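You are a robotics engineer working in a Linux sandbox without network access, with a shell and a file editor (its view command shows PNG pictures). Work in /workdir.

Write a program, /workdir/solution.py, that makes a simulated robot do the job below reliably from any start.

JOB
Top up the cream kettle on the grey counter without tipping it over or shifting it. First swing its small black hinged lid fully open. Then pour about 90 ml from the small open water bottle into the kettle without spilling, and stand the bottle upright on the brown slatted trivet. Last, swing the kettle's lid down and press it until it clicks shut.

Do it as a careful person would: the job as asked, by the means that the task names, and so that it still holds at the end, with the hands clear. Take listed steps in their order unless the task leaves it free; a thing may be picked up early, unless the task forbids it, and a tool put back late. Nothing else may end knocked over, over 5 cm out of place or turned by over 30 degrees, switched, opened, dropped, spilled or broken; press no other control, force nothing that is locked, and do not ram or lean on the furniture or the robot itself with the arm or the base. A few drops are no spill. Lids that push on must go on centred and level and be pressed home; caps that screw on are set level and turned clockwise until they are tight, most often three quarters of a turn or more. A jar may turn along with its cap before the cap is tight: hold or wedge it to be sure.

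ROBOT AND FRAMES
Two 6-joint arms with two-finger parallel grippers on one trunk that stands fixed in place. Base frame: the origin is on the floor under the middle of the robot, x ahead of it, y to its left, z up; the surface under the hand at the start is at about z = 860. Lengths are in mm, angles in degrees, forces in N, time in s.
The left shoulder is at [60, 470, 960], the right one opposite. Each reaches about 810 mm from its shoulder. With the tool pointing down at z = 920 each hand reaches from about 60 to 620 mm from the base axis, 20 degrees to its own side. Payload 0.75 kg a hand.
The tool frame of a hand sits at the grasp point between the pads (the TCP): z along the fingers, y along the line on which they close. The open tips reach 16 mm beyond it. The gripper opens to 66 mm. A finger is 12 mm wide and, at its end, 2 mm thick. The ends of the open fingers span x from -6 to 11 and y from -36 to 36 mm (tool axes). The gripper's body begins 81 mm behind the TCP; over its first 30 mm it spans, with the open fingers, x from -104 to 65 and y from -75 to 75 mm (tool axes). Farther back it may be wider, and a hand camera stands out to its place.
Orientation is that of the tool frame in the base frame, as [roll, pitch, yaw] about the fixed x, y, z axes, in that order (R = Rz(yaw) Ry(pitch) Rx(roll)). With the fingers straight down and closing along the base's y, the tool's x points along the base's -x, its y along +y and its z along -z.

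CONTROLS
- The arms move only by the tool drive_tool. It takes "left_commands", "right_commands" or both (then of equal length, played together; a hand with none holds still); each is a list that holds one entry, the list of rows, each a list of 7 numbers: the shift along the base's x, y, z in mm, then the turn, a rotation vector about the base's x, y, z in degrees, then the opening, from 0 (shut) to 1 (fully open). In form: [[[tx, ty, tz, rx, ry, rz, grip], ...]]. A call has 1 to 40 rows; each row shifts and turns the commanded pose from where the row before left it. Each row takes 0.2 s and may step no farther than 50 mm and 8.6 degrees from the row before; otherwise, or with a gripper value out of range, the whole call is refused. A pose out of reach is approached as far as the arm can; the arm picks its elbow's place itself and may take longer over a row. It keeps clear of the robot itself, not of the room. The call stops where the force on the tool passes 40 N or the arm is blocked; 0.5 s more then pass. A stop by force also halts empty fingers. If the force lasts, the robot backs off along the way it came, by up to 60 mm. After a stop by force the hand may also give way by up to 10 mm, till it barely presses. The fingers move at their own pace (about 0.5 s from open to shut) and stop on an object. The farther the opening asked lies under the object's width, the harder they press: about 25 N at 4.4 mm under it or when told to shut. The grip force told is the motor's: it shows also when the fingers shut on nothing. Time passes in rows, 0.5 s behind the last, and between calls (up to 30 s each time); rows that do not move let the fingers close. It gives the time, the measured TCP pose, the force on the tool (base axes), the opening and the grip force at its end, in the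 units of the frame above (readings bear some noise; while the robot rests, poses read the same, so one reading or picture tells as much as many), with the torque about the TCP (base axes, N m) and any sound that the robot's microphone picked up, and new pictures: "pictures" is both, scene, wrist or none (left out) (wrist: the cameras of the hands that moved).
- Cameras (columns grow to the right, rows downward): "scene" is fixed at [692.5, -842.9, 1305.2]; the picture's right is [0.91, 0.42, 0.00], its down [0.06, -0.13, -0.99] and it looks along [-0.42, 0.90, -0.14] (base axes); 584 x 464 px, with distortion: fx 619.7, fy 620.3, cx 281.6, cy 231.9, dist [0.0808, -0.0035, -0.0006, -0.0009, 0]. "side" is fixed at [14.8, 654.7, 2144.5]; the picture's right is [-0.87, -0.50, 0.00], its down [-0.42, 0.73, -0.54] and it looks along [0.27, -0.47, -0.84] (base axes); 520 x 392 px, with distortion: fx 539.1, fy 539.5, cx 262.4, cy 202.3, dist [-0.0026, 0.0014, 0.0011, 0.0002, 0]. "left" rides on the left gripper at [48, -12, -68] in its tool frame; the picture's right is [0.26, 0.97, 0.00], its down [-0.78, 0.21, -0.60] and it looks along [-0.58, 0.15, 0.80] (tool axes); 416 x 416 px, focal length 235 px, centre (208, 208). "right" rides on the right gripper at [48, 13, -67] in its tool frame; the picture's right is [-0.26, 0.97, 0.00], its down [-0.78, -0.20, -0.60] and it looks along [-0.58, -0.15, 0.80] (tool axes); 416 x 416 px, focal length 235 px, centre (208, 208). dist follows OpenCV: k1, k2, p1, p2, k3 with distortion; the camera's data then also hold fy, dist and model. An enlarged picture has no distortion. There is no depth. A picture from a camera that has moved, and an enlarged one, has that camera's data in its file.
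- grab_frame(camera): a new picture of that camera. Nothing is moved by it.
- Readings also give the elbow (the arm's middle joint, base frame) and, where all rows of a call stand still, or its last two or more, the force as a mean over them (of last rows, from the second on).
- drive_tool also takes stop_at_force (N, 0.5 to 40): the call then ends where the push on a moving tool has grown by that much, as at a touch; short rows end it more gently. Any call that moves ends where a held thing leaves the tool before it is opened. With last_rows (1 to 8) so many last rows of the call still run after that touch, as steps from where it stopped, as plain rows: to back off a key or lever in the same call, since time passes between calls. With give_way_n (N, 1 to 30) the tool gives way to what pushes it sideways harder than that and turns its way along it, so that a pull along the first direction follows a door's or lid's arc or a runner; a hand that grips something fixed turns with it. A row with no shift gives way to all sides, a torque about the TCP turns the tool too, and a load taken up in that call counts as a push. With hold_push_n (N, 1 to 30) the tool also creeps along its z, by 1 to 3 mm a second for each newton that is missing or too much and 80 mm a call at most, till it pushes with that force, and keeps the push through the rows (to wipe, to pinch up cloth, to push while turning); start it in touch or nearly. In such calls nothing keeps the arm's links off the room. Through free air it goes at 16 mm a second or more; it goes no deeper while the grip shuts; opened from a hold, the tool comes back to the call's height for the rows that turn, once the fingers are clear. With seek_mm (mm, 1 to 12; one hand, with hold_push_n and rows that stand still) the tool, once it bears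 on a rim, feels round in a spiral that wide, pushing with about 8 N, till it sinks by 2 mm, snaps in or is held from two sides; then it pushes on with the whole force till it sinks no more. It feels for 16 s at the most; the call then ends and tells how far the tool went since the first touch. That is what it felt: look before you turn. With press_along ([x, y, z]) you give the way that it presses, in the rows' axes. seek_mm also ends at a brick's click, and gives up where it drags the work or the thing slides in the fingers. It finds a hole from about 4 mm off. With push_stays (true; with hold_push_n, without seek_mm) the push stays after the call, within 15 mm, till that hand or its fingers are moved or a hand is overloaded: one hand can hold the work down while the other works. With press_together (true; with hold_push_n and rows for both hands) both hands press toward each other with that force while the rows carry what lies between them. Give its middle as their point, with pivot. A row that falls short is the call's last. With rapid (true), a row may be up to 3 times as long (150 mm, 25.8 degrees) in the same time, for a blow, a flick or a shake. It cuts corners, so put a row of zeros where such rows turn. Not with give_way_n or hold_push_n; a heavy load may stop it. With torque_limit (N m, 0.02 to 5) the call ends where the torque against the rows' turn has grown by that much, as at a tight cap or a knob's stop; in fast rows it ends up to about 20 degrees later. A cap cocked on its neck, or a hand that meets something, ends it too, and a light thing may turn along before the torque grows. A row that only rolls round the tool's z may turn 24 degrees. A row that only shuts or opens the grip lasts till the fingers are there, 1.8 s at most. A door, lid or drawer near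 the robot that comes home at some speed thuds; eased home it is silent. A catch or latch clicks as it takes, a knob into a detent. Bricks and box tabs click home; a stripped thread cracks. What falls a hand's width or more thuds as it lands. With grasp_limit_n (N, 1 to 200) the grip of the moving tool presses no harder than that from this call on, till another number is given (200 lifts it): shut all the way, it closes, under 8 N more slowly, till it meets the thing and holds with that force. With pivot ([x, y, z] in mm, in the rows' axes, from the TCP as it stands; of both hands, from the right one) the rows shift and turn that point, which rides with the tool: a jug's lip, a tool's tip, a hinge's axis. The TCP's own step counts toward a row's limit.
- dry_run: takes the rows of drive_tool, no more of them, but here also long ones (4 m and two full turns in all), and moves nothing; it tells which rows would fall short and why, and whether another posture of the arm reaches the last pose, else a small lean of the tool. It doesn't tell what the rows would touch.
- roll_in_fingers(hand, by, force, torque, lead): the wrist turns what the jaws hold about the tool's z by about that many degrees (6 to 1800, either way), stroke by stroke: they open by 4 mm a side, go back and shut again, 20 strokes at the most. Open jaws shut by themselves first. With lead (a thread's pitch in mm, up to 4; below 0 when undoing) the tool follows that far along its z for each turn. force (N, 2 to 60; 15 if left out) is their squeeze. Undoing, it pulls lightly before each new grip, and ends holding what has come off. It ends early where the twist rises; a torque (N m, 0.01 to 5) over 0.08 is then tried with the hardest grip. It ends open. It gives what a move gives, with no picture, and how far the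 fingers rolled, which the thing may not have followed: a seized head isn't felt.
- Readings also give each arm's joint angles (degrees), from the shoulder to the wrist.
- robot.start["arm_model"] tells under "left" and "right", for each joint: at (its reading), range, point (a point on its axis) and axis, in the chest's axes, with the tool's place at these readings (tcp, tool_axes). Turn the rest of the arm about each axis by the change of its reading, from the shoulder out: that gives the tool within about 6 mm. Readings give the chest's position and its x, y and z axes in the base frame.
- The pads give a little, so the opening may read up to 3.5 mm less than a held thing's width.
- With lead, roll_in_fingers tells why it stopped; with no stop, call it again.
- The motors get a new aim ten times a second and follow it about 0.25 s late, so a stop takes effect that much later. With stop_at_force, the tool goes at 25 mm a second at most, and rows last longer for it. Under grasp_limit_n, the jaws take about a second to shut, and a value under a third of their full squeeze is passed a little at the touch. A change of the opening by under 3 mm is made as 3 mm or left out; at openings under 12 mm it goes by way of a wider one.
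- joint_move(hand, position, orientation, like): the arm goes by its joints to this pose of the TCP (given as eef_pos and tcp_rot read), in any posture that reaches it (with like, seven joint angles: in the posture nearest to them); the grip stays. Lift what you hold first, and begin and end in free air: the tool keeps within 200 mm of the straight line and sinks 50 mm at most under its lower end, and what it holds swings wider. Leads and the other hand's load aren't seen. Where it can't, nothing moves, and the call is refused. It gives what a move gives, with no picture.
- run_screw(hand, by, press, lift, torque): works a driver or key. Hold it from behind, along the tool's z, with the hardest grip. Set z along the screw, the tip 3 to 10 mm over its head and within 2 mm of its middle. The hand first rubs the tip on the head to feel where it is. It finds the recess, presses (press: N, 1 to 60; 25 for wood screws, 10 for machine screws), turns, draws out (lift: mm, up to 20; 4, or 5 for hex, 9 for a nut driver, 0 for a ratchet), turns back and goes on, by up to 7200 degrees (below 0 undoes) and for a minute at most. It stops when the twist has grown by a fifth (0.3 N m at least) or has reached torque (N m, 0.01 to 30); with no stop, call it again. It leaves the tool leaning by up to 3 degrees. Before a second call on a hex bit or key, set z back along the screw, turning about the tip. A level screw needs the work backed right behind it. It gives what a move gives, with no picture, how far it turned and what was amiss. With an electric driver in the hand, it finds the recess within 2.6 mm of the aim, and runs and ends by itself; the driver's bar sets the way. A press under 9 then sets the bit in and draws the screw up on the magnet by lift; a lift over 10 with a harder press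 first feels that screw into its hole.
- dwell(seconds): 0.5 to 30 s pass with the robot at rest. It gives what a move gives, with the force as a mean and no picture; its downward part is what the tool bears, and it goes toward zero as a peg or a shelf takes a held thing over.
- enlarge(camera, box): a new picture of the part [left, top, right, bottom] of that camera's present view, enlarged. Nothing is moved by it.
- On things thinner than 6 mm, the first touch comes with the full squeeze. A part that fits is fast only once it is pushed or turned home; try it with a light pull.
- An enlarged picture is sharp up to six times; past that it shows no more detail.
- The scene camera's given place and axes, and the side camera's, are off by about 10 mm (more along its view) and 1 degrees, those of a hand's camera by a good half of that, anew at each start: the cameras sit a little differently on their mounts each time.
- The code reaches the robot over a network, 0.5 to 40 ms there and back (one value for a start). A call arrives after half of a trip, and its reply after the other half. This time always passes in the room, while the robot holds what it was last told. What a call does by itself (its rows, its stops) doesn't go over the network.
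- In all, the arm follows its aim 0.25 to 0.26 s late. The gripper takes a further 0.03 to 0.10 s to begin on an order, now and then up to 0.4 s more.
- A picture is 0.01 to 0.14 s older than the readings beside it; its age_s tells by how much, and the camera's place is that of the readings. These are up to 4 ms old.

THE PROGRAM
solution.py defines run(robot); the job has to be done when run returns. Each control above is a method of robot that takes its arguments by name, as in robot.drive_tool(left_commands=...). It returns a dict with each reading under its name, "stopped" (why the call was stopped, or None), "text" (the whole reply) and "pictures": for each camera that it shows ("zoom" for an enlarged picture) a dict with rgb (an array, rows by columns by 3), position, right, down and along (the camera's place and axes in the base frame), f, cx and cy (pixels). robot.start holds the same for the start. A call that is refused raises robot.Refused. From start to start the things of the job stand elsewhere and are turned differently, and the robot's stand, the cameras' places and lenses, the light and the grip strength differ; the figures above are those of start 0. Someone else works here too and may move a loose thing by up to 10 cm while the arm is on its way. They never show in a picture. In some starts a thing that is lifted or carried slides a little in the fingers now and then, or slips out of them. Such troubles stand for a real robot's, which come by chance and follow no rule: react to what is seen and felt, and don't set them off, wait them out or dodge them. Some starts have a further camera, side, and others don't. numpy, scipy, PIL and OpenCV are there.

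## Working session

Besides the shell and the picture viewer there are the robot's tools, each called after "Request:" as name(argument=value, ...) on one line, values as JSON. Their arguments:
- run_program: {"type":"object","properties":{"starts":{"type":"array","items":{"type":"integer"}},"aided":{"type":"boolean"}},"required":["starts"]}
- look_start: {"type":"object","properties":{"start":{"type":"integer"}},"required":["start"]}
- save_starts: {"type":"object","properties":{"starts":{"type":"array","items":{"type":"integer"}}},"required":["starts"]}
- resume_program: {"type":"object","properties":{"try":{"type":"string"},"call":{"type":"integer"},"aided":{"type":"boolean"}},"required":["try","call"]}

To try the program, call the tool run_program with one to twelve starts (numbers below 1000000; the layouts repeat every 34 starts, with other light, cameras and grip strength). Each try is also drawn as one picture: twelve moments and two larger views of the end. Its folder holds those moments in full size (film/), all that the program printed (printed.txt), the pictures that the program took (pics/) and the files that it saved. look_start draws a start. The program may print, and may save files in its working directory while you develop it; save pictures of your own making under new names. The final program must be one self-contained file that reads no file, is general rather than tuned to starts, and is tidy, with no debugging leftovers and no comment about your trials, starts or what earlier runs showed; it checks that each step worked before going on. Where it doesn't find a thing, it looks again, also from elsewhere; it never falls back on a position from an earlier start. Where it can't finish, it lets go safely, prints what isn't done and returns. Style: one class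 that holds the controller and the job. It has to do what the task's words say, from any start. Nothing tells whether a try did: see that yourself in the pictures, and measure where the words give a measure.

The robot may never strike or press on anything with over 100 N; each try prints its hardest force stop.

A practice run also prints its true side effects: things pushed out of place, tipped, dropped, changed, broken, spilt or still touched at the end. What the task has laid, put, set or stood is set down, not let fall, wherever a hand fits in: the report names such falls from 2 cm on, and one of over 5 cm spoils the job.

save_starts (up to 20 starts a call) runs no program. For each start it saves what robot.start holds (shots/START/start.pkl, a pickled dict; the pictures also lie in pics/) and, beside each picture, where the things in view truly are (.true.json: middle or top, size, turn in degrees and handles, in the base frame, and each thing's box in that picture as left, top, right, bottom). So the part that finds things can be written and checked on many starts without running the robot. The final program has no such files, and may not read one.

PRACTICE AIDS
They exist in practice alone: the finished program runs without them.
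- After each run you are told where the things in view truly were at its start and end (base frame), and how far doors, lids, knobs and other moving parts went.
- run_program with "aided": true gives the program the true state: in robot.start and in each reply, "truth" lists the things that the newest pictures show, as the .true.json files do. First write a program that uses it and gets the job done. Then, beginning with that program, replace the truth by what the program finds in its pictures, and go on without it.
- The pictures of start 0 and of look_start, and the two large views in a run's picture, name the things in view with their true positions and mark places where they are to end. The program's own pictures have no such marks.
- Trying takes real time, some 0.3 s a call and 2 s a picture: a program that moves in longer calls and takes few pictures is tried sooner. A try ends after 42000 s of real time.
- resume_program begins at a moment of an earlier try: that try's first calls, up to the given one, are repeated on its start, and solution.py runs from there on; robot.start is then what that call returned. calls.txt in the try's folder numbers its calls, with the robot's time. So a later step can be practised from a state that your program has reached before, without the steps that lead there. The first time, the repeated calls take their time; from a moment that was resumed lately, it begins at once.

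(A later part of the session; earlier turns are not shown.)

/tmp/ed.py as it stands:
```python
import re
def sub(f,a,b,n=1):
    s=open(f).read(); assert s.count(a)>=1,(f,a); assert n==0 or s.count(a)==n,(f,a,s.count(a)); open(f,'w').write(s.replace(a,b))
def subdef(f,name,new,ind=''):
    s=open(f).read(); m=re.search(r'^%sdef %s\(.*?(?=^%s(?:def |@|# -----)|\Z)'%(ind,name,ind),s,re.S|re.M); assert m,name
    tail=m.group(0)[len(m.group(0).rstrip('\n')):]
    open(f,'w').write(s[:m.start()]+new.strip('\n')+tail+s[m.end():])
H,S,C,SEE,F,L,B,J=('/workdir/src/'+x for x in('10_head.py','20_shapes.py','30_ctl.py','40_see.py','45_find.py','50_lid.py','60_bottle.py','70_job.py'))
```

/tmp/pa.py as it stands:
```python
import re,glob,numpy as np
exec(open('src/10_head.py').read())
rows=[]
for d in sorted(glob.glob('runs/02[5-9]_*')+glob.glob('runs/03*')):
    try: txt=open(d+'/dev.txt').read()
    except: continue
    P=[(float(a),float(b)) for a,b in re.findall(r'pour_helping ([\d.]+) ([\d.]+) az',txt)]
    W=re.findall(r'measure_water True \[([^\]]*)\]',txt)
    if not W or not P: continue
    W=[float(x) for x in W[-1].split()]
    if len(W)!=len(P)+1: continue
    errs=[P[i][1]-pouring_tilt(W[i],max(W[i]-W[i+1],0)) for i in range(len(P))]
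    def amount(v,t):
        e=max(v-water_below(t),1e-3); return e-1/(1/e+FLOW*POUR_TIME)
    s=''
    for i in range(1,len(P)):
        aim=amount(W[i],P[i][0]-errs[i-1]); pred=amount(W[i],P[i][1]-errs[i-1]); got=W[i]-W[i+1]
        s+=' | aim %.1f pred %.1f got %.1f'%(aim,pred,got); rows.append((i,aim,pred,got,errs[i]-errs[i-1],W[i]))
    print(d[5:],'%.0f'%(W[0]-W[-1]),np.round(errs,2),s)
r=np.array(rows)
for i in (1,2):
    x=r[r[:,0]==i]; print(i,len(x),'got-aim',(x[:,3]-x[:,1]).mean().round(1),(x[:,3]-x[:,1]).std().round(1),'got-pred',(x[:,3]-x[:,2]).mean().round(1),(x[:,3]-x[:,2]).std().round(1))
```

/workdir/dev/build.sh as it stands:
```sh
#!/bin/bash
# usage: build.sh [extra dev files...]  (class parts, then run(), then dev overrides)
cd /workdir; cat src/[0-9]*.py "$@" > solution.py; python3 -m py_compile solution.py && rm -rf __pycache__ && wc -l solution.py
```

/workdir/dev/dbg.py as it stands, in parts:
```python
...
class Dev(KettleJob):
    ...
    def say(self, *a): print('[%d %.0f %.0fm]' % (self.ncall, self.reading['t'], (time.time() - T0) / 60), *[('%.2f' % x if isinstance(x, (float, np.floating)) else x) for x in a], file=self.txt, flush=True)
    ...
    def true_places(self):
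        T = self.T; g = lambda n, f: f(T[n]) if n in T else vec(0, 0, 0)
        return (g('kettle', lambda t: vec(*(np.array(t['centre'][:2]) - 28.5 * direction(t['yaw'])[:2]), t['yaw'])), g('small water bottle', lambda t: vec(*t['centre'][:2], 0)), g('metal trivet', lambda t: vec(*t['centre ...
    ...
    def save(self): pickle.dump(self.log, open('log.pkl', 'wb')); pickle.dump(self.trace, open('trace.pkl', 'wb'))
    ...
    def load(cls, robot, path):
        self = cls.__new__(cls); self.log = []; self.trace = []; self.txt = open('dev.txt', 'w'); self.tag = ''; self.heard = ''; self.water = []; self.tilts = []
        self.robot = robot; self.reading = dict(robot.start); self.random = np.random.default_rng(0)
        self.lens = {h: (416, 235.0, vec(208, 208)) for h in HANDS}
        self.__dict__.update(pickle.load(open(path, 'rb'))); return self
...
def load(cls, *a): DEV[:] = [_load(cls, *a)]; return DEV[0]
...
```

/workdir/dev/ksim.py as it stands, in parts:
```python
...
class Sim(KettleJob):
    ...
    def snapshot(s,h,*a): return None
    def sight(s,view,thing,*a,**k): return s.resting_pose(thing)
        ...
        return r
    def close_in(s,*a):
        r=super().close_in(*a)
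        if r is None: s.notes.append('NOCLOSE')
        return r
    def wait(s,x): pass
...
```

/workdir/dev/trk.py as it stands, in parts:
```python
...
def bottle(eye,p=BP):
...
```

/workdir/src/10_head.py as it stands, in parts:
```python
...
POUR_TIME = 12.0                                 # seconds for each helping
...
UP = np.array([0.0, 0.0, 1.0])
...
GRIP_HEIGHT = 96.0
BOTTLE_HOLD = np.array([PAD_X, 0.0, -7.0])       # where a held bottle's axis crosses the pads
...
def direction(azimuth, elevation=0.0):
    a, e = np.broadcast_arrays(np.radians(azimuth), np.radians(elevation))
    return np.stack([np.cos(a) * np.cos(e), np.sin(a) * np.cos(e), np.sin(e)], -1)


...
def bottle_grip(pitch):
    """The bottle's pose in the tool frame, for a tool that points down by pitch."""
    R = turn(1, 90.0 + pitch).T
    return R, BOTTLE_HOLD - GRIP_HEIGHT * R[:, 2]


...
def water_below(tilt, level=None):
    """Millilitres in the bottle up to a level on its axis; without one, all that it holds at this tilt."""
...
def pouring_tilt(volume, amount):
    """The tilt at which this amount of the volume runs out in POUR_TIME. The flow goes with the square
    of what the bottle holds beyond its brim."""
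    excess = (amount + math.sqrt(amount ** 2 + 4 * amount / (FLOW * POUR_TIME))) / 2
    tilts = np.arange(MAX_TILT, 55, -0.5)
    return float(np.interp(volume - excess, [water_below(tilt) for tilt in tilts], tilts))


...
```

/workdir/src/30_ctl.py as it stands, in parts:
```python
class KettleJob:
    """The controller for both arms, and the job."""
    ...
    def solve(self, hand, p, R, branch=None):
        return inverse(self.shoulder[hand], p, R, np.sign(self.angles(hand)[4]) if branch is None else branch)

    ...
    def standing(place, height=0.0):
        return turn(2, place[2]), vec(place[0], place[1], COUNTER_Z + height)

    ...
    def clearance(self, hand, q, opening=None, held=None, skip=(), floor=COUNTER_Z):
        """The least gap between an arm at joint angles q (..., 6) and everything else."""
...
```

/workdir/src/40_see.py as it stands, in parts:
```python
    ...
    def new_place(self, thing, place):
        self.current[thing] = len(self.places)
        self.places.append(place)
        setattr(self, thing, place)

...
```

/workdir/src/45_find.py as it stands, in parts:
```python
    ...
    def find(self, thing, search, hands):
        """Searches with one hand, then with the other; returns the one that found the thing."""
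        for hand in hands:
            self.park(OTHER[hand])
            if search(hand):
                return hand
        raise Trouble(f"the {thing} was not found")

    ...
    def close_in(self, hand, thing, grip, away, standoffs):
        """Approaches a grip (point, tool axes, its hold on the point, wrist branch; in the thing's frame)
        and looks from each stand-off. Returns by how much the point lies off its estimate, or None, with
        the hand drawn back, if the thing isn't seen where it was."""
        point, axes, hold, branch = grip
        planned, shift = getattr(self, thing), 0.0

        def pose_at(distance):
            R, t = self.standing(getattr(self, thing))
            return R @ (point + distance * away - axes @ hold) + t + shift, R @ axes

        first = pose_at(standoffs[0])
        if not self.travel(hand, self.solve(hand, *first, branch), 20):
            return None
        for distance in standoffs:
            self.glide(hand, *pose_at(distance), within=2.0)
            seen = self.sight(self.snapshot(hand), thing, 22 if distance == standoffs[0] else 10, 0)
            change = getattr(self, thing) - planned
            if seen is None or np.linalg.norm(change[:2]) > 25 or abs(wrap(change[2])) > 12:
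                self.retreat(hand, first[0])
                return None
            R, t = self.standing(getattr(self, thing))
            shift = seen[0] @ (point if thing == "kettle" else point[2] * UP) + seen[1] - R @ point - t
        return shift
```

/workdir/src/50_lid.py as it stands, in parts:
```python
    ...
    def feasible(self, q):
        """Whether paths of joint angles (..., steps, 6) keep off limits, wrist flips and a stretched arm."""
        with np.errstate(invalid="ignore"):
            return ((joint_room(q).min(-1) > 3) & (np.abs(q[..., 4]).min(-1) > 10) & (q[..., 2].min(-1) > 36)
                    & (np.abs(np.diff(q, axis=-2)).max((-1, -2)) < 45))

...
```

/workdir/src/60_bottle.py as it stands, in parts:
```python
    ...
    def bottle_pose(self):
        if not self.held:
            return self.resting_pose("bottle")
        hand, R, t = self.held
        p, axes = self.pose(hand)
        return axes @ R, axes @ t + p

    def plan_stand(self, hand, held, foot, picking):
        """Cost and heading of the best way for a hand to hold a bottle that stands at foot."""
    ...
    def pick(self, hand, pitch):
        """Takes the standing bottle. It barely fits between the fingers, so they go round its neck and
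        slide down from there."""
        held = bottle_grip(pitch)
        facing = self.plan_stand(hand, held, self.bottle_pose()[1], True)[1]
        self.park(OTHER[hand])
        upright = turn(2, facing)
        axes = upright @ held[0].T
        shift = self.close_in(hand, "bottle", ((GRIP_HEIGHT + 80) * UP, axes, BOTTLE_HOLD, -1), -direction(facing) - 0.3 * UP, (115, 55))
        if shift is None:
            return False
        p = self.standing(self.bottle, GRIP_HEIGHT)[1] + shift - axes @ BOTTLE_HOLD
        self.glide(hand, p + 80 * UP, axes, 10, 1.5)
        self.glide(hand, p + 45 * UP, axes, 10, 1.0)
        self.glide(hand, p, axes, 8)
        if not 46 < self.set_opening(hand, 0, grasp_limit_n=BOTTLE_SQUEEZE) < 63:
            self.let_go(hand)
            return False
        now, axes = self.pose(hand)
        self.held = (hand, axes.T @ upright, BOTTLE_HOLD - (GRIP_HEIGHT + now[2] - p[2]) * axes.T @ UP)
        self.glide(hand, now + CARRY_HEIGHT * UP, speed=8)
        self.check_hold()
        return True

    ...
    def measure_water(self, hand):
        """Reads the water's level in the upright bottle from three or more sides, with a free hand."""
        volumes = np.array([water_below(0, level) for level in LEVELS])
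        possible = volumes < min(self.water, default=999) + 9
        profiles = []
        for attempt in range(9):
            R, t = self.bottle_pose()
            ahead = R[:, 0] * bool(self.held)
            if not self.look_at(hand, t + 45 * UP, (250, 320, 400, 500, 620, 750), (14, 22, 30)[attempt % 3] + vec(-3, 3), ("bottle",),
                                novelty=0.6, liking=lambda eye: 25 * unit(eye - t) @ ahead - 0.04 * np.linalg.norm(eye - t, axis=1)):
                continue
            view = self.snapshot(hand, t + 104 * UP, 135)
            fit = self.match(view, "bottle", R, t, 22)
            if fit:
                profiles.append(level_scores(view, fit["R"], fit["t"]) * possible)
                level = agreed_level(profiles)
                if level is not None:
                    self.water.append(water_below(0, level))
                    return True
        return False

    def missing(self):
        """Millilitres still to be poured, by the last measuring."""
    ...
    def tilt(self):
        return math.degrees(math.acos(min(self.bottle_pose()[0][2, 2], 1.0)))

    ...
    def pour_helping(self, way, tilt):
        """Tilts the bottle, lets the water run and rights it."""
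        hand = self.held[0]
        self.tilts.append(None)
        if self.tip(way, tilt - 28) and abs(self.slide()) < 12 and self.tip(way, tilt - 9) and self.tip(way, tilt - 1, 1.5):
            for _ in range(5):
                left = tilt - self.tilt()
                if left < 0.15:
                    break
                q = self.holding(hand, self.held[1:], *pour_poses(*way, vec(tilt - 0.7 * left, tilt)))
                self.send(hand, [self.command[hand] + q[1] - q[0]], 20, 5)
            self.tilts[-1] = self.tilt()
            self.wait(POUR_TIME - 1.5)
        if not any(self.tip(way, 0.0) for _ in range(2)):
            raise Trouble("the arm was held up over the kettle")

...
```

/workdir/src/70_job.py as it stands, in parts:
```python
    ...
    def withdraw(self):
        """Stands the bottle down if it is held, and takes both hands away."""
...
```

View /tmp/wv.png

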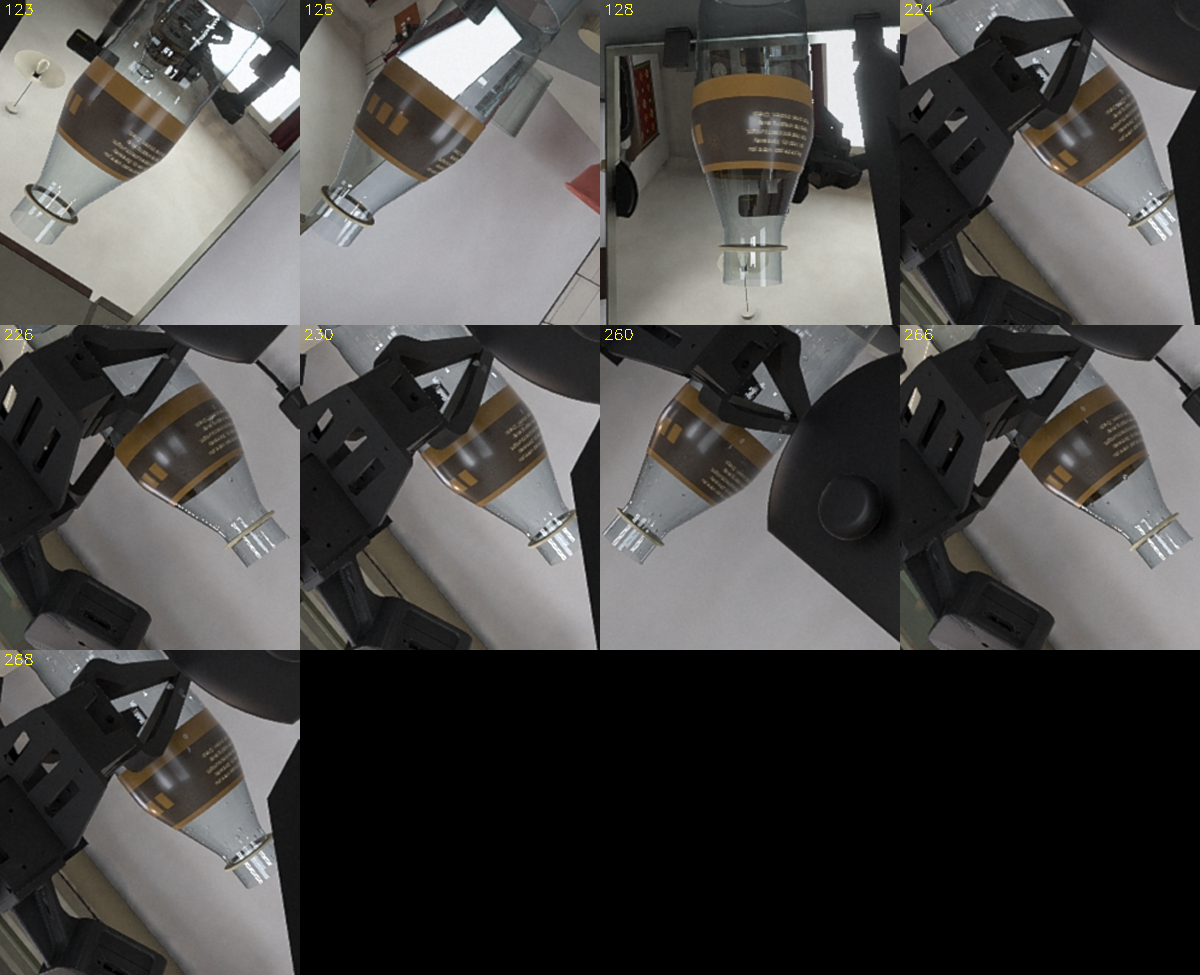

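```bash
cd /workdir; cat >> /tmp/pa.py <<'E'
print('----')
out=[]
for d in sorted(glob.glob('runs/02[5-9]_*')+glob.glob('runs/03*')):
    try: txt=open(d+'/dev.txt').read()
    except: continue
    P=[(float(a),float(b)) for a,b in re.findall(r'pour_helping ([\d.]+) ([\d.]+) az',txt)]
    W=re.findall(r'measure_water True \[([^\]]*)\]',txt)
    if not W or not P: continue
    W=[float(x) for x in W[-1].split()]
    if len(W)!=len(P)+1 or len(P)<2: continue
    errs=[P[i][1]-pouring_tilt(W[i],max(W[i]-W[i+1],0)) for i in range(len(P))]
    slid='SLID' in txt[txt.find('pick True')-400:txt.rfind('pour_helping')]
    out.append((W[0]-90,W[2],errs[1]-errs[0],errs[0],W[0]-W[1],slid,d[5:]))
for o in sorted(out): print('%.0f %.0f d%.2f e0 %.2f first %.0f'%o[:5],'SLID'*o[5],o[6])
print([(t,round(water_below(t),1)) for t in range(88,104)])
E
python3 /tmp/pa.py | sed -n '/----/,$p' | cut -c1-330
```

```text
----
41 41 d-0.15 e0 -0.60 first 61  027_start145
41 44 d0.28 e0 -0.30 first 55  026_start118
44 37 d-1.18 e0 -0.19 first 55  028_start231
44 45 d-0.15 e0 -0.06 first 49  026_start116
44 45 d-0.13 e0 -0.04 first 55  028_start228
44 47 d0.24 e0 -0.68 first 64  027_start106
45 45 d-0.21 e0 0.02 first 53  028_start235
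46 43 d-0.57 e0 -0.08 first 54  025_start47
47 50 d0.16 e0 -0.25 first 57  026_start112
47 56 d0.85 e0 -1.01 first 66 SLID 026_start109
47 64 d1.95 e0 -0.99 first 63 SLID 027_start109
47 54 d0.73 e0 -0.40 first 62 SLID 025_start36
49 45 d-0.32 e0 0.16 first 56  025_start42
50 48 d-0.29 e0 -0.49 first 60  027_start137
52 48 d-0.26 e0 0.16 first 47  028_start229
53 53 d-0.00 e0 -0.58 first 59  028_start232
55 59 d0.16 e0 -0.31 first 55  028_start233
56 65 d0.66 e0 -0.75 first 60  027_start153
60 63 d0.31 e0 -0.40 first 56 SLID 025_start39
60 56 d0.01 e0 -0.51 first 56 SLID 026_start105
61 62 d-0.10 e0 -0.19 first 51  028_start216
62 67 d0.22 e0 -0.28 first 56  025_start54
64 61 d-0.43 e0 1.40 first 26  026_start117
66 70 d0.14 e0 0.37 first 48  025_start57
67 70 d0.10 e0 -0.32 first 55  028_start226
68 75 d0.40 e0 -0.18 first 57 SLID 028_start230
68 66 d-0.06 e0 -0.29 first 54  026_start108
68 75 d0.49 e0 -0.34 first 53 SLID 027_start121
69 72 d-0.04 e0 -0.22 first 54  025_start64
72 74 d0.06 e0 -0.41 first 63  028_start225
74 71 d-0.33 e0 0.65 first 39  025_start45
74 77 d0.06 e0 -0.03 first 51  025_start52
[(88, 166.7), (89, 145.6), (90, 125.1), (91, 105.2), (92, 86.2), (93, 68.4), (94, 52.1), (95, 37.9), (96, 26.6), (97, 18.8), (98, 13.1), (99, 9.0), (100, 5.9), (101, 3.7), (102, 2.1), (103, 0.9)]
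```

```bash
cd /workdir; cp -r src /tmp/src_028; cat > /tmp/e3.py <<'E'
exec(open('/tmp/ed.py').read())
sub(B, '''            self.tilts[-1] = self.tilt()
            self.wait(POUR_TIME - 1.5)
''', '''            short = float(np.clip(tilt - self.tilt(), -0.8, 0.25))
            self.tilts[-1] = self.tilt() + short
            self.wait(POUR_TIME * math.exp(short) - 1.5)
''')
sub(B, '''"""Tilts the bottle, lets the water run and rights it."""''', '''"""Tilts the bottle, lets the water run and rights it. The time makes up for a tilt that is a little off."""''')
sub(B, '''                    self.water.append(water_below(0, level))
                    return True
''', '''                    self.water.append(water_below(0, level))
                    return True
            elif not self.held:
                self.sight(self.snapshot(hand), "bottle")
''')
E
python3 /tmp/e3.py
cat > dev/x10.py <<'E'
import os
class Fake(Dev):
    def shove(self, thing, yaw=0.0):
        a = self.rng.uniform(0, 360); d = self.rng.uniform(60, 100)
        place = getattr(self, thing) + np.r_[d * direction(a)[:2], yaw]
        self.say('SHOVE', thing, place - getattr(self, thing))
        self.new_place(thing, place) if thing != 'trivet' else setattr(self, 'trivet', place)
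    def once(self, key, *a):
        if key in self.todo: self.todo.remove(key); self.shove(*a)
    def open_lid(self): self.once('open', 'kettle', 10); super().open_lid()
    def close_lid(self): self.once('close', 'kettle', -10); super().close_lid()
    def measure_water(self, hand):
        if not self.water:
            self.once('water', 'bottle'); return super().measure_water(hand)
        self.water.append(self.water[0] - 90); return True
    def pick(self, *a): self.once('pick', 'bottle'); r = super().pick(*a); r and self.once('trivet', 'trivet'); return r
    def pour_helping(self, way, tilt): self.tilts.append(tilt); self.say('FAKE POUR', way[0] - self.standing(self.true_places()[0])[1])
def _w(self):
    self.say('WITHDRAW', traceback.format_exc()[-900:]); KettleJob.withdraw(self)
Dev.withdraw = _w
def run(robot):
    d = Fake(robot)
    k = int(abs(robot.start['left_wrist_force'][0] * 1000 + robot.start['pictures']['left']['rgb'].sum()))
    d.rng = np.random.default_rng(k); d.todo = [['open', 'pick', 'trivet'], ['water', 'pick', 'close']][k % 2]
    try: d.run()
    except Exception: d.say(traceback.format_exc()[-900:]); print('CRASH')
    finally: d.save()
E
dev/build.sh dev/dbg.py dev/x10.py
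```

```text
2095 solution.py
```

Request:
run_program(starts=[236,237,212,207,210,217], aided=true)

```text
start 236: the program ran to its end; ended at 219 s after 162 calls; force stops 0; side effects: water small tipped; spilled 7 ml or g; something was spilt; picture: runs/029_start236/film.png
truly, at the start (base frame, mm): kettle lid middle [412.0, -35.0, 1059.0], turned to -0.0 degrees (shut 0.0, open 82.0); small water bottle middle [472.0, 334.0, 964.0], turned -69.0 degrees; kettle middle [434.0, -17.0, 958.0], turned 41.0 degrees; metal trivet middle [285.0, 334.0, 864.0], turned 6.0 degrees; coffee pot middle [489.0, -572.0, 918.0], turned -110.0 degrees; wide glazed door handle middle [395.0, -768.0, 994.0], turned to -0.0 degrees (shut 0.0, open 35.0); coffee cup middle [526.0, -410.0, 888.0], turned -110.0 degrees; bottle cap middle [550.0, 480.0, 867.0], turned 0.0 degrees; paper cup middle [360.0, 750.0, 890.0], turned 0.0 degrees; right hot plate heat dial middle [603.0, -465.0, 903.0], turned to 210.0 degrees (shut 210.0, open 0.0)
truly, at the end (base frame, mm): kettle lid middle [448.0, -3.0, 1116.0], turned to 81.7 degrees (shut 0.0, open 82.0); small water bottle middle [548.0, 226.0, 891.0], turned -147.0 degrees; kettle middle [432.0, -17.0, 958.0], turned 42.0 degrees; metal trivet middle [285.0, 334.0, 864.0], turned 6.0 degrees; coffee pot middle [489.0, -572.0, 918.0], turned -110.0 degrees; wide glazed door handle middle [395.0, -768.0, 994.0], turned to -0.0 degrees (shut 0.0, open 35.0); coffee cup middle [526.0, -410.0, 888.0], turned -110.0 degrees; bottle cap middle [550.0, 480.0, 867.0], turned 0.0 degrees; right hot plate heat dial middle [603.0, -465.0, 903.0], turned to 210.0 degrees (shut 210.0, open 0.0)
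truly, parts that move: kettle lid turns from 0 (shut) to 82 (open) degrees: -0 at the start, -0 to 82 on the way, 81.7 at the end; wide glazed door handle turns from 0 (shut) to 35 (open) degrees: -0 at the start, -0 to -0 on the way, -0 at the end; right hot plate heat dial turns from 210 (shut) to 0 (open) degrees: 210 at the start, 210 to 210 on the way, 210 at the end; left hot plate heat dial turns from 210 (shut) to 0 (open) degrees: 210 at the start, 210 to 210 on the way, 210 at the end; kettle switch turns from 0 (shut) to 14 (open) degrees: -0 at the start, -0 to -0 on the way, 0 at the end; near wall cupboard door turns from 0 (shut) to 100 (open) degrees: 0 at the start, 0 to 0 on the way, 0 at the end; counter top drawer slides from 0 (shut) to 384 (open) mm: 0 at the start, 0 to 0 on the way, 0 at the end
Stopped: the bottle is no longer to be seen. Not done: pouring and standing the bottle on the trivet; shutting the lid.

start 237: the program ran to its end; ended at 362 s after 273 calls; force stops 0; side effects: none; picture: runs/029_start237/film.png
truly, at the start (base frame, mm): kettle lid middle [526.0, -44.0, 1059.0], turned to -0.0 degrees (shut 0.0, open 82.0); small water bottle middle [609.0, 326.0, 964.0], turned -70.0 degrees; kettle middle [535.0, -17.0, 958.0], turned 71.0 degrees; metal trivet middle [354.0, 349.0, 864.0], turned -24.0 degrees; paper cup middle [410.0, 700.0, 890.0], turned 0.0 degrees; coffee pot middle [539.0, -622.0, 918.0], turned -110.0 degrees; coffee cup middle [576.0, -460.0, 888.0], turned -110.0 degrees; wide glazed door handle middle [445.0, -818.0, 994.0], turned to -0.0 degrees (shut 0.0, open 35.0); bottle cap middle [600.0, 430.0, 867.0], turned 0.0 degrees; washing machine start button middle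 [309.0, 617.0, 760.0], slid to -0.0 (shut 0.0, open 2.0); right hot plate heat dial middle [653.0, -515.0, 903.0], turned to 210.0 degrees (shut 210.0, open 0.0); plastic beaker middle [550.0, 835.0, 1145.0], turned 5.0 degrees
truly, at the end (base frame, mm): kettle lid middle [526.0, -43.0, 1059.0], turned to -0.0 degrees (shut 0.0, open 82.0); small water bottle middle [355.0, 344.0, 972.0], turned -35.0 degrees; kettle middle [536.0, -16.0, 958.0], turned 71.0 degrees; metal trivet middle [354.0, 349.0, 864.0], turned -24.0 degrees; coffee pot middle [539.0, -622.0, 918.0], turned -110.0 degrees; coffee cup middle [576.0, -460.0, 888.0], turned -110.0 degrees; wide glazed door handle middle [445.0, -818.0, 994.0], turned to -0.0 degrees (shut 0.0, open 35.0); bottle cap middle [600.0, 430.0, 867.0], turned 0.0 degrees; right hot plate heat dial middle [653.0, -515.0, 903.0], turned to 210.0 degrees (shut 210.0, open 0.0)
truly, parts that move: kettle lid turns from 0 (shut) to 82 (open) degrees: -0 at the start, -0 to 82 on the way, -0 at the end; wide glazed door handle turns from 0 (shut) to 35 (open) degrees: -0 at the start, -0 to -0 on the way, -0 at the end; washing machine start button slides from 0 (shut) to 2 (open) mm: -0 at the start, -0 to -0 on the way, -0 at the end; right hot plate heat dial turns from 210 (shut) to 0 (open) degrees: 210 at the start, 210 to 210 on the way, 210 at the end; left hot plate heat dial turns from 210 (shut) to 0 (open) degrees: 210 at the start, 210 to 210 on the way, 210 at the end; kettle switch turns from 0 (shut) to 14 (open) degrees: -0 at the start, -0 to -0 on the way, 0 at the end; near wall cupboard door turns from 0 (shut) to 100 (open) degrees: 0 at the start, 0 to 0 on the way, 0 at the end
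Done: about 90 ml poured, bottle on the trivet, lid shut.

start 212: the program ran to its end; ended at 348 s after 254 calls; force stops 0; side effects: none; picture: runs/029_start212/film.png
truly, at the start (base frame, mm): kettle lid middle [479.0, -9.0, 1059.0], turned to -0.0 degrees (shut 0.0, open 82.0); small water bottle middle [502.0, 226.0, 964.0], turned -179.0 degrees; kettle middle [488.0, 18.0, 958.0], turned 73.0 degrees; metal trivet middle [350.0, 419.0, 864.0], turned 146.0 degrees; paper cup middle [410.0, 700.0, 890.0], turned 0.0 degrees; coffee pot middle [539.0, -622.0, 918.0], turned -110.0 degrees; coffee cup middle [576.0, -460.0, 888.0], turned -110.0 degrees; wide glazed door handle middle [445.0, -818.0, 994.0], turned to -0.0 degrees (shut 0.0, open 35.0); bottle cap middle [600.0, 430.0, 867.0], turned 0.0 degrees; washing machine start button middle [309.0, 617.0, 760.0], slid to -0.0 (shut 0.0, open 2.0); right hot plate heat dial middle [653.0, -515.0, 903.0], turned to 210.0 degrees (shut 210.0, open 0.0); plastic beaker middle [550.0, 835.0, 1145.0], turned 5.0 degrees
truly, at the end (base frame, mm): kettle lid middle [479.0, -10.0, 1059.0], turned to -0.0 degrees (shut 0.0, open 82.0); small water bottle middle [347.0, 408.0, 972.0], turned 144.0 degrees; kettle middle [488.0, 17.0, 958.0], turned 73.0 degrees; metal trivet middle [350.0, 419.0, 864.0], turned 146.0 degrees; paper cup middle [410.0, 700.0, 890.0], turned 0.0 degrees; coffee pot middle [539.0, -622.0, 918.0], turned -110.0 degrees; coffee cup middle [576.0, -460.0, 888.0], turned -110.0 degrees; wide glazed door handle middle [445.0, -818.0, 994.0], turned to -0.0 degrees (shut 0.0, open 35.0); bottle cap middle [600.0, 430.0, 867.0], turned 0.0 degrees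; plastic beaker middle [550.0, 835.0, 1145.0], turned 5.0 degrees; right hot plate heat dial middle [653.0, -515.0, 903.0], turned to 210.0 degrees (shut 210.0, open 0.0)
truly, parts that move: kettle lid turns from 0 (shut) to 82 (open) degrees: -0 at the start, -0 to 82 on the way, -0 at the end; wide glazed door handle turns from 0 (shut) to 35 (open) degrees: -0 at the start, -0 to -0 on the way, -0 at the end; washing machine start button slides from 0 (shut) to 2 (open) mm: -0 at the start, -0 to -0 on the way, -0 at the end; right hot plate heat dial turns from 210 (shut) to 0 (open) degrees: 210 at the start, 210 to 210 on the way, 210 at the end; left hot plate heat dial turns from 210 (shut) to 0 (open) degrees: 210 at the start, 210 to 210 on the way, 210 at the end; kettle switch turns from 0 (shut) to 14 (open) degrees: -0 at the start, -0 to -0 on the way, 0 at the end; near wall cupboard door turns from 0 (shut) to 100 (open) degrees: 0 at the start, 0 to 0 on the way, 0 at the end
Done: about 90 ml poured, bottle on the trivet, lid shut.

start 207: the program ran to its end; ended at 409 s after 308 calls; force stops 0; side effects: none; picture: runs/029_start207/film.png
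truly, at the start (base frame, mm): kettle lid middle [620.0, -317.0, 1059.0], turned to -0.0 degrees (shut 0.0, open 82.0); small water bottle middle [530.0, -128.0, 964.0], turned 148.0 degrees; kettle middle [592.0, -316.0, 958.0], turned 178.0 degrees; metal trivet middle [418.0, 187.0, 864.0], turned 40.0 degrees; paper cup middle [460.0, 450.0, 890.0], turned 0.0 degrees; bottle cap middle [600.0, 585.0, 1159.0], turned -10.0 degrees; plastic beaker middle [600.0, 585.0, 1145.0], turned 5.0 degrees; tall water bottle middle [600.0, 585.0, 1006.0], turned -10.0 degrees; washing machine power button middle [359.0, 472.0, 760.0], slid to -0.0 (shut 0.0, open 2.0); washing machine start button middle [359.0, 367.0, 760.0], slid to -0.0 (shut 0.0, open 2.0); washing machine program dial middle [351.0, 627.0, 776.0], turned to -0.0 degrees (shut 0.0, open 315.0); grey-capped bottle middle [635.0, 700.0, 1014.0], turned -40.0 degrees
truly, at the end (base frame, mm): kettle lid middle [619.0, -317.0, 1059.0], turned to -0.0 degrees (shut 0.0, open 82.0); small water bottle middle [418.0, 181.0, 972.0], turned 167.0 degrees; kettle middle [591.0, -315.0, 958.0], turned 178.0 degrees; metal trivet middle [418.0, 187.0, 864.0], turned 40.0 degrees; paper cup middle [460.0, 450.0, 890.0], turned 0.0 degrees; bottle cap middle [600.0, 585.0, 1159.0], turned -10.0 degrees; plastic beaker middle [600.0, 585.0, 1145.0], turned 5.0 degrees; tall water bottle middle [600.0, 585.0, 1006.0], turned -10.0 degrees; washing machine power button middle [359.0, 472.0, 760.0], slid to -0.0 (shut 0.0, open 2.0); washing machine program dial middle [351.0, 627.0, 776.0], turned to -0.0 degrees (shut 0.0, open 315.0); washing machine start button middle [359.0, 367.0, 760.0], slid to -0.0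 (shut 0.0, open 2.0); grey-capped bottle middle [635.0, 700.0, 1014.0], turned -40.0 degrees
truly, parts that move: kettle lid turns from 0 (shut) to 82 (open) degrees: -0 at the start, -0 to 82 on the way, -0 at the end; washing machine power button slides from 0 (shut) to 2 (open) mm: -0 at the start, -0 to -0 on the way, -0 at the end; washing machine start button slides from 0 (shut) to 2 (open) mm: -0 at the start, -0 to -0 on the way, -0 at the end; washing machine program dial turns from 0 (shut) to 315 (open) degrees: -0 at the start, -0 to -0 on the way, -0 at the end; kettle switch turns from 0 (shut) to 14 (open) degrees: -0 at the start, -0 to -0 on the way, 0 at the end; left hot plate heat dial turns from 210 (shut) to 0 (open) degrees: 210 at the start, 210 to 210 on the way, 210 at the end; right hot plate heat dial turns from 210 (shut) to 0 (open) degrees: 210 at the start, 210 to 210 on the way, 210 at the end; counter top drawer slides from 0 (shut) to 384 (open) mm: 0 at the start, 0 to 0 on the way, 0 at the end
Done: about 90 ml poured, bottle on the trivet, lid shut.

start 210: the program ran to its end; ended at 325 s after 244 calls; force stops 0; side effects: none; picture: runs/029_start210/film.png
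truly, at the start (base frame, mm): kettle lid middle [522.0, -128.0, 1059.0], turned to -0.0 degrees (shut 0.0, open 82.0); small water bottle middle [364.0, 55.0, 964.0], turned -155.0 degrees; kettle middle [525.0, -156.0, 958.0], turned -83.0 degrees; metal trivet middle [399.0, 270.0, 864.0], turned 112.0 degrees; bottle cap middle [500.0, 635.0, 1159.0], turned -10.0 degrees; plastic beaker middle [500.0, 635.0, 1145.0], turned 5.0 degrees; paper cup middle [360.0, 500.0, 890.0], turned 0.0 degrees; tall water bottle middle [500.0, 635.0, 1006.0], turned -10.0 degrees; bottle cap middle [535.0, 750.0, 1174.0], turned -40.0 degrees; left hot plate heat dial middle [603.0, -485.0, 903.0], turned to 210.0 degrees (shut 210.0, open 0.0); coffee cup middle [526.0, -660.0, 888.0], turned -110.0 degrees; washing machine start button middle [259.0, 417.0, 760.0], slid to -0.0 (shut 0.0, open 2.0); grey-capped bottle middle [535.0, 750.0, 1014.0], turned -40.0 degrees; kettle switch middle [432.0, -192.0, 882.0], turned to -0.0 degrees (shut 0.0, open 14.0); washing machine program dial middle [251.0, 677.0, 776.0], turned to -0.0 degrees (shut 0.0, open 315.0); bottle cap middle [510.0, 860.0, 1134.0], turned -30.0 degrees
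truly, at the end (base frame, mm): kettle lid middle [519.0, -127.0, 1059.0], turned to -0.0 degrees (shut 0.0, open 82.0); small water bottle middle [399.0, 257.0, 972.0], turned -132.0 degrees; kettle middle [523.0, -155.0, 958.0], turned -81.0 degrees; metal trivet middle [399.0, 270.0, 864.0], turned 112.0 degrees; bottle cap middle [500.0, 635.0, 1159.0], turned -10.0 degrees; plastic beaker middle [500.0, 635.0, 1145.0], turned 5.0 degrees; paper cup middle [360.0, 500.0, 890.0], turned 0.0 degrees; tall water bottle middle [500.0, 635.0, 1006.0], turned -10.0 degrees; bottle cap middle [535.0, 750.0, 1174.0], turned -40.0 degrees; left hot plate heat dial middle [603.0, -485.0, 903.0], turned to 210.0 degrees (shut 210.0, open 0.0); coffee cup middle [526.0, -660.0, 888.0], turned -110.0 degrees; grey-capped bottle middle [535.0, 750.0, 1014.0], turned -40.0 degrees; kettle switch middle [431.0, -193.0, 882.0], turned to 0.0 degrees (shut 0.0, open 14.0); washing machine program dial middle [251.0, 677.0, 776.0], turned to -0.0 degrees (shut 0.0, open 315.0); bottle cap middle [510.0, 860.0, 1134.0], turned -30.0 degrees
truly, parts that move: kettle lid turns from 0 (shut) to 82 (open) degrees: -0 at the start, -0 to 82 on the way, -0 at the end; left hot plate heat dial turns from 210 (shut) to 0 (open) degrees: 210 at the start, 210 to 210 on the way, 210 at the end; washing machine start button slides from 0 (shut) to 2 (open) mm: -0 at the start, -0 to -0 on the way, -0 at the end; kettle switch turns from 0 (shut) to 14 (open) degrees: -0 at the start, -0 to -0 on the way, 0 at the end; washing machine program dial turns from 0 (shut) to 315 (open) degrees: -0 at the start, -0 to -0 on the way, -0 at the end; right hot plate heat dial turns from 210 (shut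) to 0 (open) degrees: 210 at the start, 210 to 210 on the way, 210 at the end; pale wall cupboard door turns from 0 (shut) to 100 (open) degrees: 0 at the start, 0 to 0 on the way, 0 at the end
Done: about 90 ml poured, bottle on the trivet, lid shut.

start 217: the program ran to its end; ended at 386 s after 288 calls; force stops 0; side effects: none; picture: runs/029_start217/film.png
truly, at the start (base frame, mm): kettle lid middle [395.0, -136.0, 1059.0], turned to -0.0 degrees (shut 0.0, open 82.0); small water bottle middle [459.0, 32.0, 964.0], turned 1.0 degrees; kettle middle [369.0, -147.0, 958.0], turned -156.0 degrees; metal trivet middle [399.0, 201.0, 864.0], turned 37.0 degrees; paper cup middle [360.0, 550.0, 890.0], turned 0.0 degrees; bottle cap middle [500.0, 685.0, 1159.0], turned -10.0 degrees; plastic beaker middle [500.0, 685.0, 1145.0], turned 5.0 degrees; tall water bottle middle [500.0, 685.0, 1006.0], turned -10.0 degrees; coffee cup middle [526.0, -610.0, 888.0], turned -110.0 degrees; left hot plate heat dial middle [603.0, -435.0, 903.0], turned to 210.0 degrees (shut 210.0, open 0.0); washing machine power button middle [259.0, 572.0, 760.0], slid to -0.0 (shut 0.0, open 2.0); coffee pot middle [489.0, -772.0, 918.0], turned -110.0 degrees; bottle cap middle [550.0, 280.0, 867.0], turned 0.0 degrees; grey-capped bottle middle [535.0, 800.0, 1014.0], turned -40.0 degrees; right hot plate heat dial middle [603.0, -665.0, 903.0], turned to 210.0 degrees (shut 210.0, open 0.0)
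truly, at the end (base frame, mm): kettle lid middle [396.0, -137.0, 1059.0], turned to -0.0 degrees (shut 0.0, open 82.0); small water bottle middle [396.0, 203.0, 972.0], turned 9.0 degrees; kettle middle [370.0, -147.0, 958.0], turned -156.0 degrees; metal trivet middle [399.0, 201.0, 864.0], turned 37.0 degrees; paper cup middle [360.0, 550.0, 890.0], turned 0.0 degrees; bottle cap middle [500.0, 685.0, 1159.0], turned -10.0 degrees; plastic beaker middle [500.0, 685.0, 1145.0], turned 5.0 degrees; tall water bottle middle [500.0, 685.0, 1006.0], turned -10.0 degrees; coffee cup middle [526.0, -610.0, 888.0], turned -110.0 degrees; left hot plate heat dial middle [603.0, -435.0, 903.0], turned to 210.0 degrees (shut 210.0, open 0.0); washing machine power button middle [259.0, 572.0, 760.0], slid to -0.0 (shut 0.0, open 2.0); coffee pot middle [489.0, -772.0, 918.0], turned -110.0 degrees; bottle cap middle [550.0, 280.0, 867.0], turned 0.0 degrees; grey-capped bottle middle [535.0, 800.0, 1014.0], turned -40.0 degrees; right hot plate heat dial middle [603.0, -665.0, 903.0], turned to 210.0 degrees (shut 210.0, open 0.0)
truly, parts that move: kettle lid turns from 0 (shut) to 82 (open) degrees: -0 at the start, -0 to 82 on the way, -0 at the end; left hot plate heat dial turns from 210 (shut) to 0 (open) degrees: 210 at the start, 210 to 210 on the way, 210 at the end; washing machine power button slides from 0 (shut) to 2 (open) mm: -0 at the start, -0 to -0 on the way, -0 at the end; right hot plate heat dial turns from 210 (shut) to 0 (open) degrees: 210 at the start, 210 to 210 on the way, 210 at the end; kettle switch turns from 0 (shut) to 14 (open) degrees: -0 at the start, -0 to -0 on the way, 0 at the end; near wall cupboard door turns from 0 (shut) to 100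 (open) degrees: 0 at the start, 0 to 0 on the way, 0 at the end
Done: about 90 ml poured, bottle on the trivet, lid shut.
```

```bash
cd /workdir; sed -n '/SHOVE bottle/,$p' runs/029_start236/dev.txt | cut -c1-130 | head -24; for s in 237 212 207 210 217; do echo == $s; grep -h "SHOVE\|NONE\|FAILED\|STOP\|FAKE" runs/029_start$s/dev.txt | sed 's/^\[[0-9]* [0-9]* [0-9]*m\] //' | tr '\n' ';' | cut -c1-420; echo; done
```

```text
[138 189 8m] SHOVE bottle [62.9 63.5  0. ]
[142 194 8m] sight FAILED
[143 196 9m] close_in NONE
[143 196 9m] pick False ('left', 0) F [0.9, 0.9, -12.9] T [0.09, -0.38, 0.1] op 65.6 gf 0.1
[143 196 9m] do_leg FAILED
[147 201 9m] sight FAILED
[149 203 9m] sight FAILED
[151 205 9m] sight FAILED
[153 208 9m] sight FAILED
[157 212 10m] sight FAILED
[157 212 10m] WITHDRAW Traceback (most recent call last):
  File "solution.py", line 1947, in run
    step()
    ~~~~^^
  File "solution.py", line 2017, in f
    try: r = getattr(KettleJob, name)(self, *a, **k)
             ~~~~~~~~~~~~~~~~~~~~~~~~^^^^^^^^^^^^^^^
  File "solution.py", line 1920, in top_up
    self.locate(hand, "bottle")
    ~~~~~~~~~~~^^^^^^^^^^^^^^^^
  File "solution.py", line 1229, in locate
    raise Trouble(f"the {thing} is no longer to be seen")
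<run_path>.Trouble: the bottle is no longer to be seen

== 237
SHOVE kettle [-55.8  82.4  10. ];sight FAILED;close_in NONE;SHOVE bottle [ 72.6 -42.1   0. ];sight FAILED;close_in NONE;do_leg FAILED;SHOVE trivet [-39.7  61.4   0. ];FAKE POUR [  3.    1.1 196. ];

== 212
SHOVE kettle [12.2 75.3 10. ];sight FAILED;close_in NONE;SHOVE bottle [-48.3  74.1   0. ];sight FAILED;close_in NONE;do_leg FAILED;SHOVE trivet [-54.3 -42.3   0. ];FAKE POUR [  1.2 -13.9 196. ];

== 207
SHOVE bottle [-76.3 -15.2   0. ];SHOVE bottle [-77.7  48.1   0. ];sight FAILED;close_in NONE;do_leg FAILED;FAKE POUR [ -0.5  -2.6 196. ];SHOVE kettle [ -6.8 -72.8 -10. ];sight FAILED;close_in NONE;

== 210
SHOVE kettle [-23.3  62.6  10. ];sight FAILED;close_in NONE;SHOVE bottle [63.4 54.8  0. ];sight FAILED;close_in NONE;do_leg FAILED;SHOVE trivet [-18.9  73.5   0. ];FAKE POUR [  0.3  14.7 196. ];

== 217
SHOVE bottle [ 26.3 -62.7   0. ];SHOVE bottle [ 41.5 -46.7   0. ];sight FAILED;close_in NONE;do_leg FAILED;FAKE POUR [ 16.9   8.8 196. ];SHOVE kettle [ 62.8 -41.8 -10. ];sight FAILED;close_in NONE;sight FAILED;close_in NONE;close_in NONE;
```

```bash
cd /workdir; cat > /tmp/e4.py <<'E'
exec(open('/tmp/ed.py').read())
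sub(B, '''        shift = self.close_in(hand, "bottle", ((GRIP_HEIGHT + 80) * UP, axes, BOTTLE_HOLD, -1), -direction(facing) - 0.3 * UP, (115, 55))
''', '''        away, standoffs = -direction(facing) - 0.3 * UP, (115, 55)
        neck = self.standing(self.bottle, GRIP_HEIGHT + 80)[1] - axes @ BOTTLE_HOLD
        for far in (150, 170, 190):
            q = self.solve(hand, neck + np.linspace(115, far, 4)[:, None] * away, axes, -1)
            if self.feasible(q) and self.clearance(hand, q).min() > 20:
                standoffs = (far, 115, 55)
        shift = self.close_in(hand, "bottle", ((GRIP_HEIGHT + 80) * UP, axes, BOTTLE_HOLD, -1), away, standoffs)
''')
sub(B, '''        """Takes the standing bottle. It barely fits between the fingers, so they go round its neck and
        slide down from there."""''', '''        """Takes the standing bottle, after a first look from as far back as the arm allows, in case it was
        moved. It barely fits between the fingers, so they go round its neck and slide down from there."""''')
sub(F, '''22 if distance == standoffs[0] else 10, 0)''', '''22 if distance == standoffs[0] else 12, 120 * (distance > 140))''')
E
python3 /tmp/e4.py
cat > /tmp/mv.py <<'E'
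import pickle,glob,numpy as np
n=0
for d in sorted(glob.glob('/workdir/runs/02[2-7]_*')):
    try: L=pickle.load(open(d+'/log.pkl','rb'))
    except Exception: continue
    first={};worst={}
    for e in L:
        if e['held']: break
        for k,t in e['T'].items():
            if t and k!='kettle lid':
                first.setdefault(k,np.array(t['centre'])); worst[k]=max(worst.get(k,0),np.linalg.norm(first[k]-t['centre']))
    n+=1
    if worst and max(worst.values())>12: print(d,worst)
print(n,'logs')
E
timeout 300 python3 /tmp/mv.py
sed -i "s/^    def close_in(s,\*a):/&\n        if a[1]=='bottle': s.notes.append('so%d'%a[4][0])/" dev/ksim.py; timeout 500 python3 dev/ksim.py 0 2>&1 | cut -c1-90
```

```text
/workdir/runs/022_start36 {'kettle': np.float64(1.4142135623730951), 'small water bottle': np.float64(237.49736840647307), 'metal trivet': 0}
/workdir/runs/024_start39 {'kettle': np.float64(156.40012787718558), 'small water bottle': 0, 'metal trivet': 0}
/workdir/runs/024_start45 {'kettle': np.float64(216.208232960727), 'small water bottle': 0, 'metal trivet': 0}
/workdir/runs/024_start54 {'kettle': np.float64(268.0708861476755), 'small water bottle': 0, 'metal trivet': 0}
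/workdir/runs/024_start64 {'kettle': np.float64(358.84397723801914), 'small water bottle': 0, 'metal trivet': 0}
38 logs
0 ok l0 so190 p(-30,-90) L919 z1106 4s
1 ok r0 so190 p(80,90) L396 z1106 5s
2 ok l8 so190 r8 so190 p(-20,-90) l8 so170 L1748 z1137 14s
3 ok r0 so190 p(90,90) l8 so190 L614 z1106 8s
4 ok r0 so115 p(-20,-90) L1790 z1168 5s
5 ok r8 so190 p(-60,90) l8 so190 L677 z1105 13s
6 ok r8 so190 p(20,90) l8 so170 L516 z1105 7s
7 ok l0 so190 p(-90,-90) L966 z1106 6s
8 ok l0 so150 p(-40,-90) L1008 z1106 4s
9 ok r8 so190 p(10,90) l8 so190 L837 z1105 8s
10 ok l8 so190 r0 so190 p(-100,100) L1125 z1106 6s
11 ok r0 so190 p(-60,90) L530 z1106 5s
12 ok l0 so170 p(30,90) L816 z1106 4s
13 ok l0 so190 p(30,90) L372 z1106 4s
14 ok l0 so190 p(30,90) L626 z1106 4s
15 ok l8 so190 p(-40,90) L458 z1105 5s
16 ok l0 so190 p(80,100) L366 z1106 3s
17 ok l8 so190 p(30,-90) L790 z1105 3s
18 ok l0 so190 p(-80,-100) L541 z1106 4s
19 ok l0 so190 p(80,90) L450 z1106 5s
20 ok r0 so190 p(-70,90) l0 so190 L539 z1106 5s
21 ok r0 so190 p(80,90) L601 z1106 6s
22 ok l8 so190 p(-30,90) L485 z1105 3s
23 ok l0 so190 p(30,90) L743 z1106 4s
24 ok l8 so170 p(-40,90) L704 z1105 5s
25 ok r0 so190 p(-100,100) L544 z1106 4s
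26 ok l0 so190 p(10,90) L429 z1106 3s
27 ok l8 so190 r0 so190 p(-80,-90) l8 so190 L1555 z1106 8s
28 ok l8 so190 p(-10,90) L577 z1105 4s
29 ok r8 so190 p(-20,-90) l8 so190 L1125 z1105 8s
30 ok r0 so190 p(-50,90) l8 so190 L684 z1106 6s
31 ok l0 so190 p(90,90) L592 z1106 5s
32 ok l0 so190 p(-30,-90) L950 z1106 4s
33 ok l0 so190 p(-40,-100) L1049 z1106 5s
```

```bash
cd /workdir; cat > dev/x11.py <<'E'
class Fake(Dev):
    def open_lid(self): pass
    def close_lid(self): pass
    def measure_water(self, hand):
        if not self.water: return super().measure_water(hand)
        self.water.append(self.water[0] - 90); return True
    def pick(self, hand, pitch):
        if self.first:
            self.first = False
            facing = self.plan_stand(hand, bottle_grip(pitch), self.bottle_pose()[1], True)[1]
            for d in (95, 80, 60, 40):
                place = self.bottle + np.r_[d * direction(facing + 10)[:2], 0]
                if self.plan_stand(hand, bottle_grip(pitch), self.standing(place)[1], True)[1] is not None: break
            self.say('SHOVE', place - self.bottle); self.new_place('bottle', place)
        return super().pick(hand, pitch)
    def pour_helping(self, way, tilt): self.tilts.append(tilt)
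def _w(self):
    self.say('WITHDRAW', traceback.format_exc()[-900:]); KettleJob.withdraw(self)
Dev.withdraw = _w
def run(robot):
    d = Fake(robot); d.first = True
    try: d.run()
    except Exception: d.say(traceback.format_exc()[-900:]); print('CRASH')
    finally: d.save()
E
dev/build.sh dev/dbg.py dev/x11.py
```

```text
2098 solution.py
```

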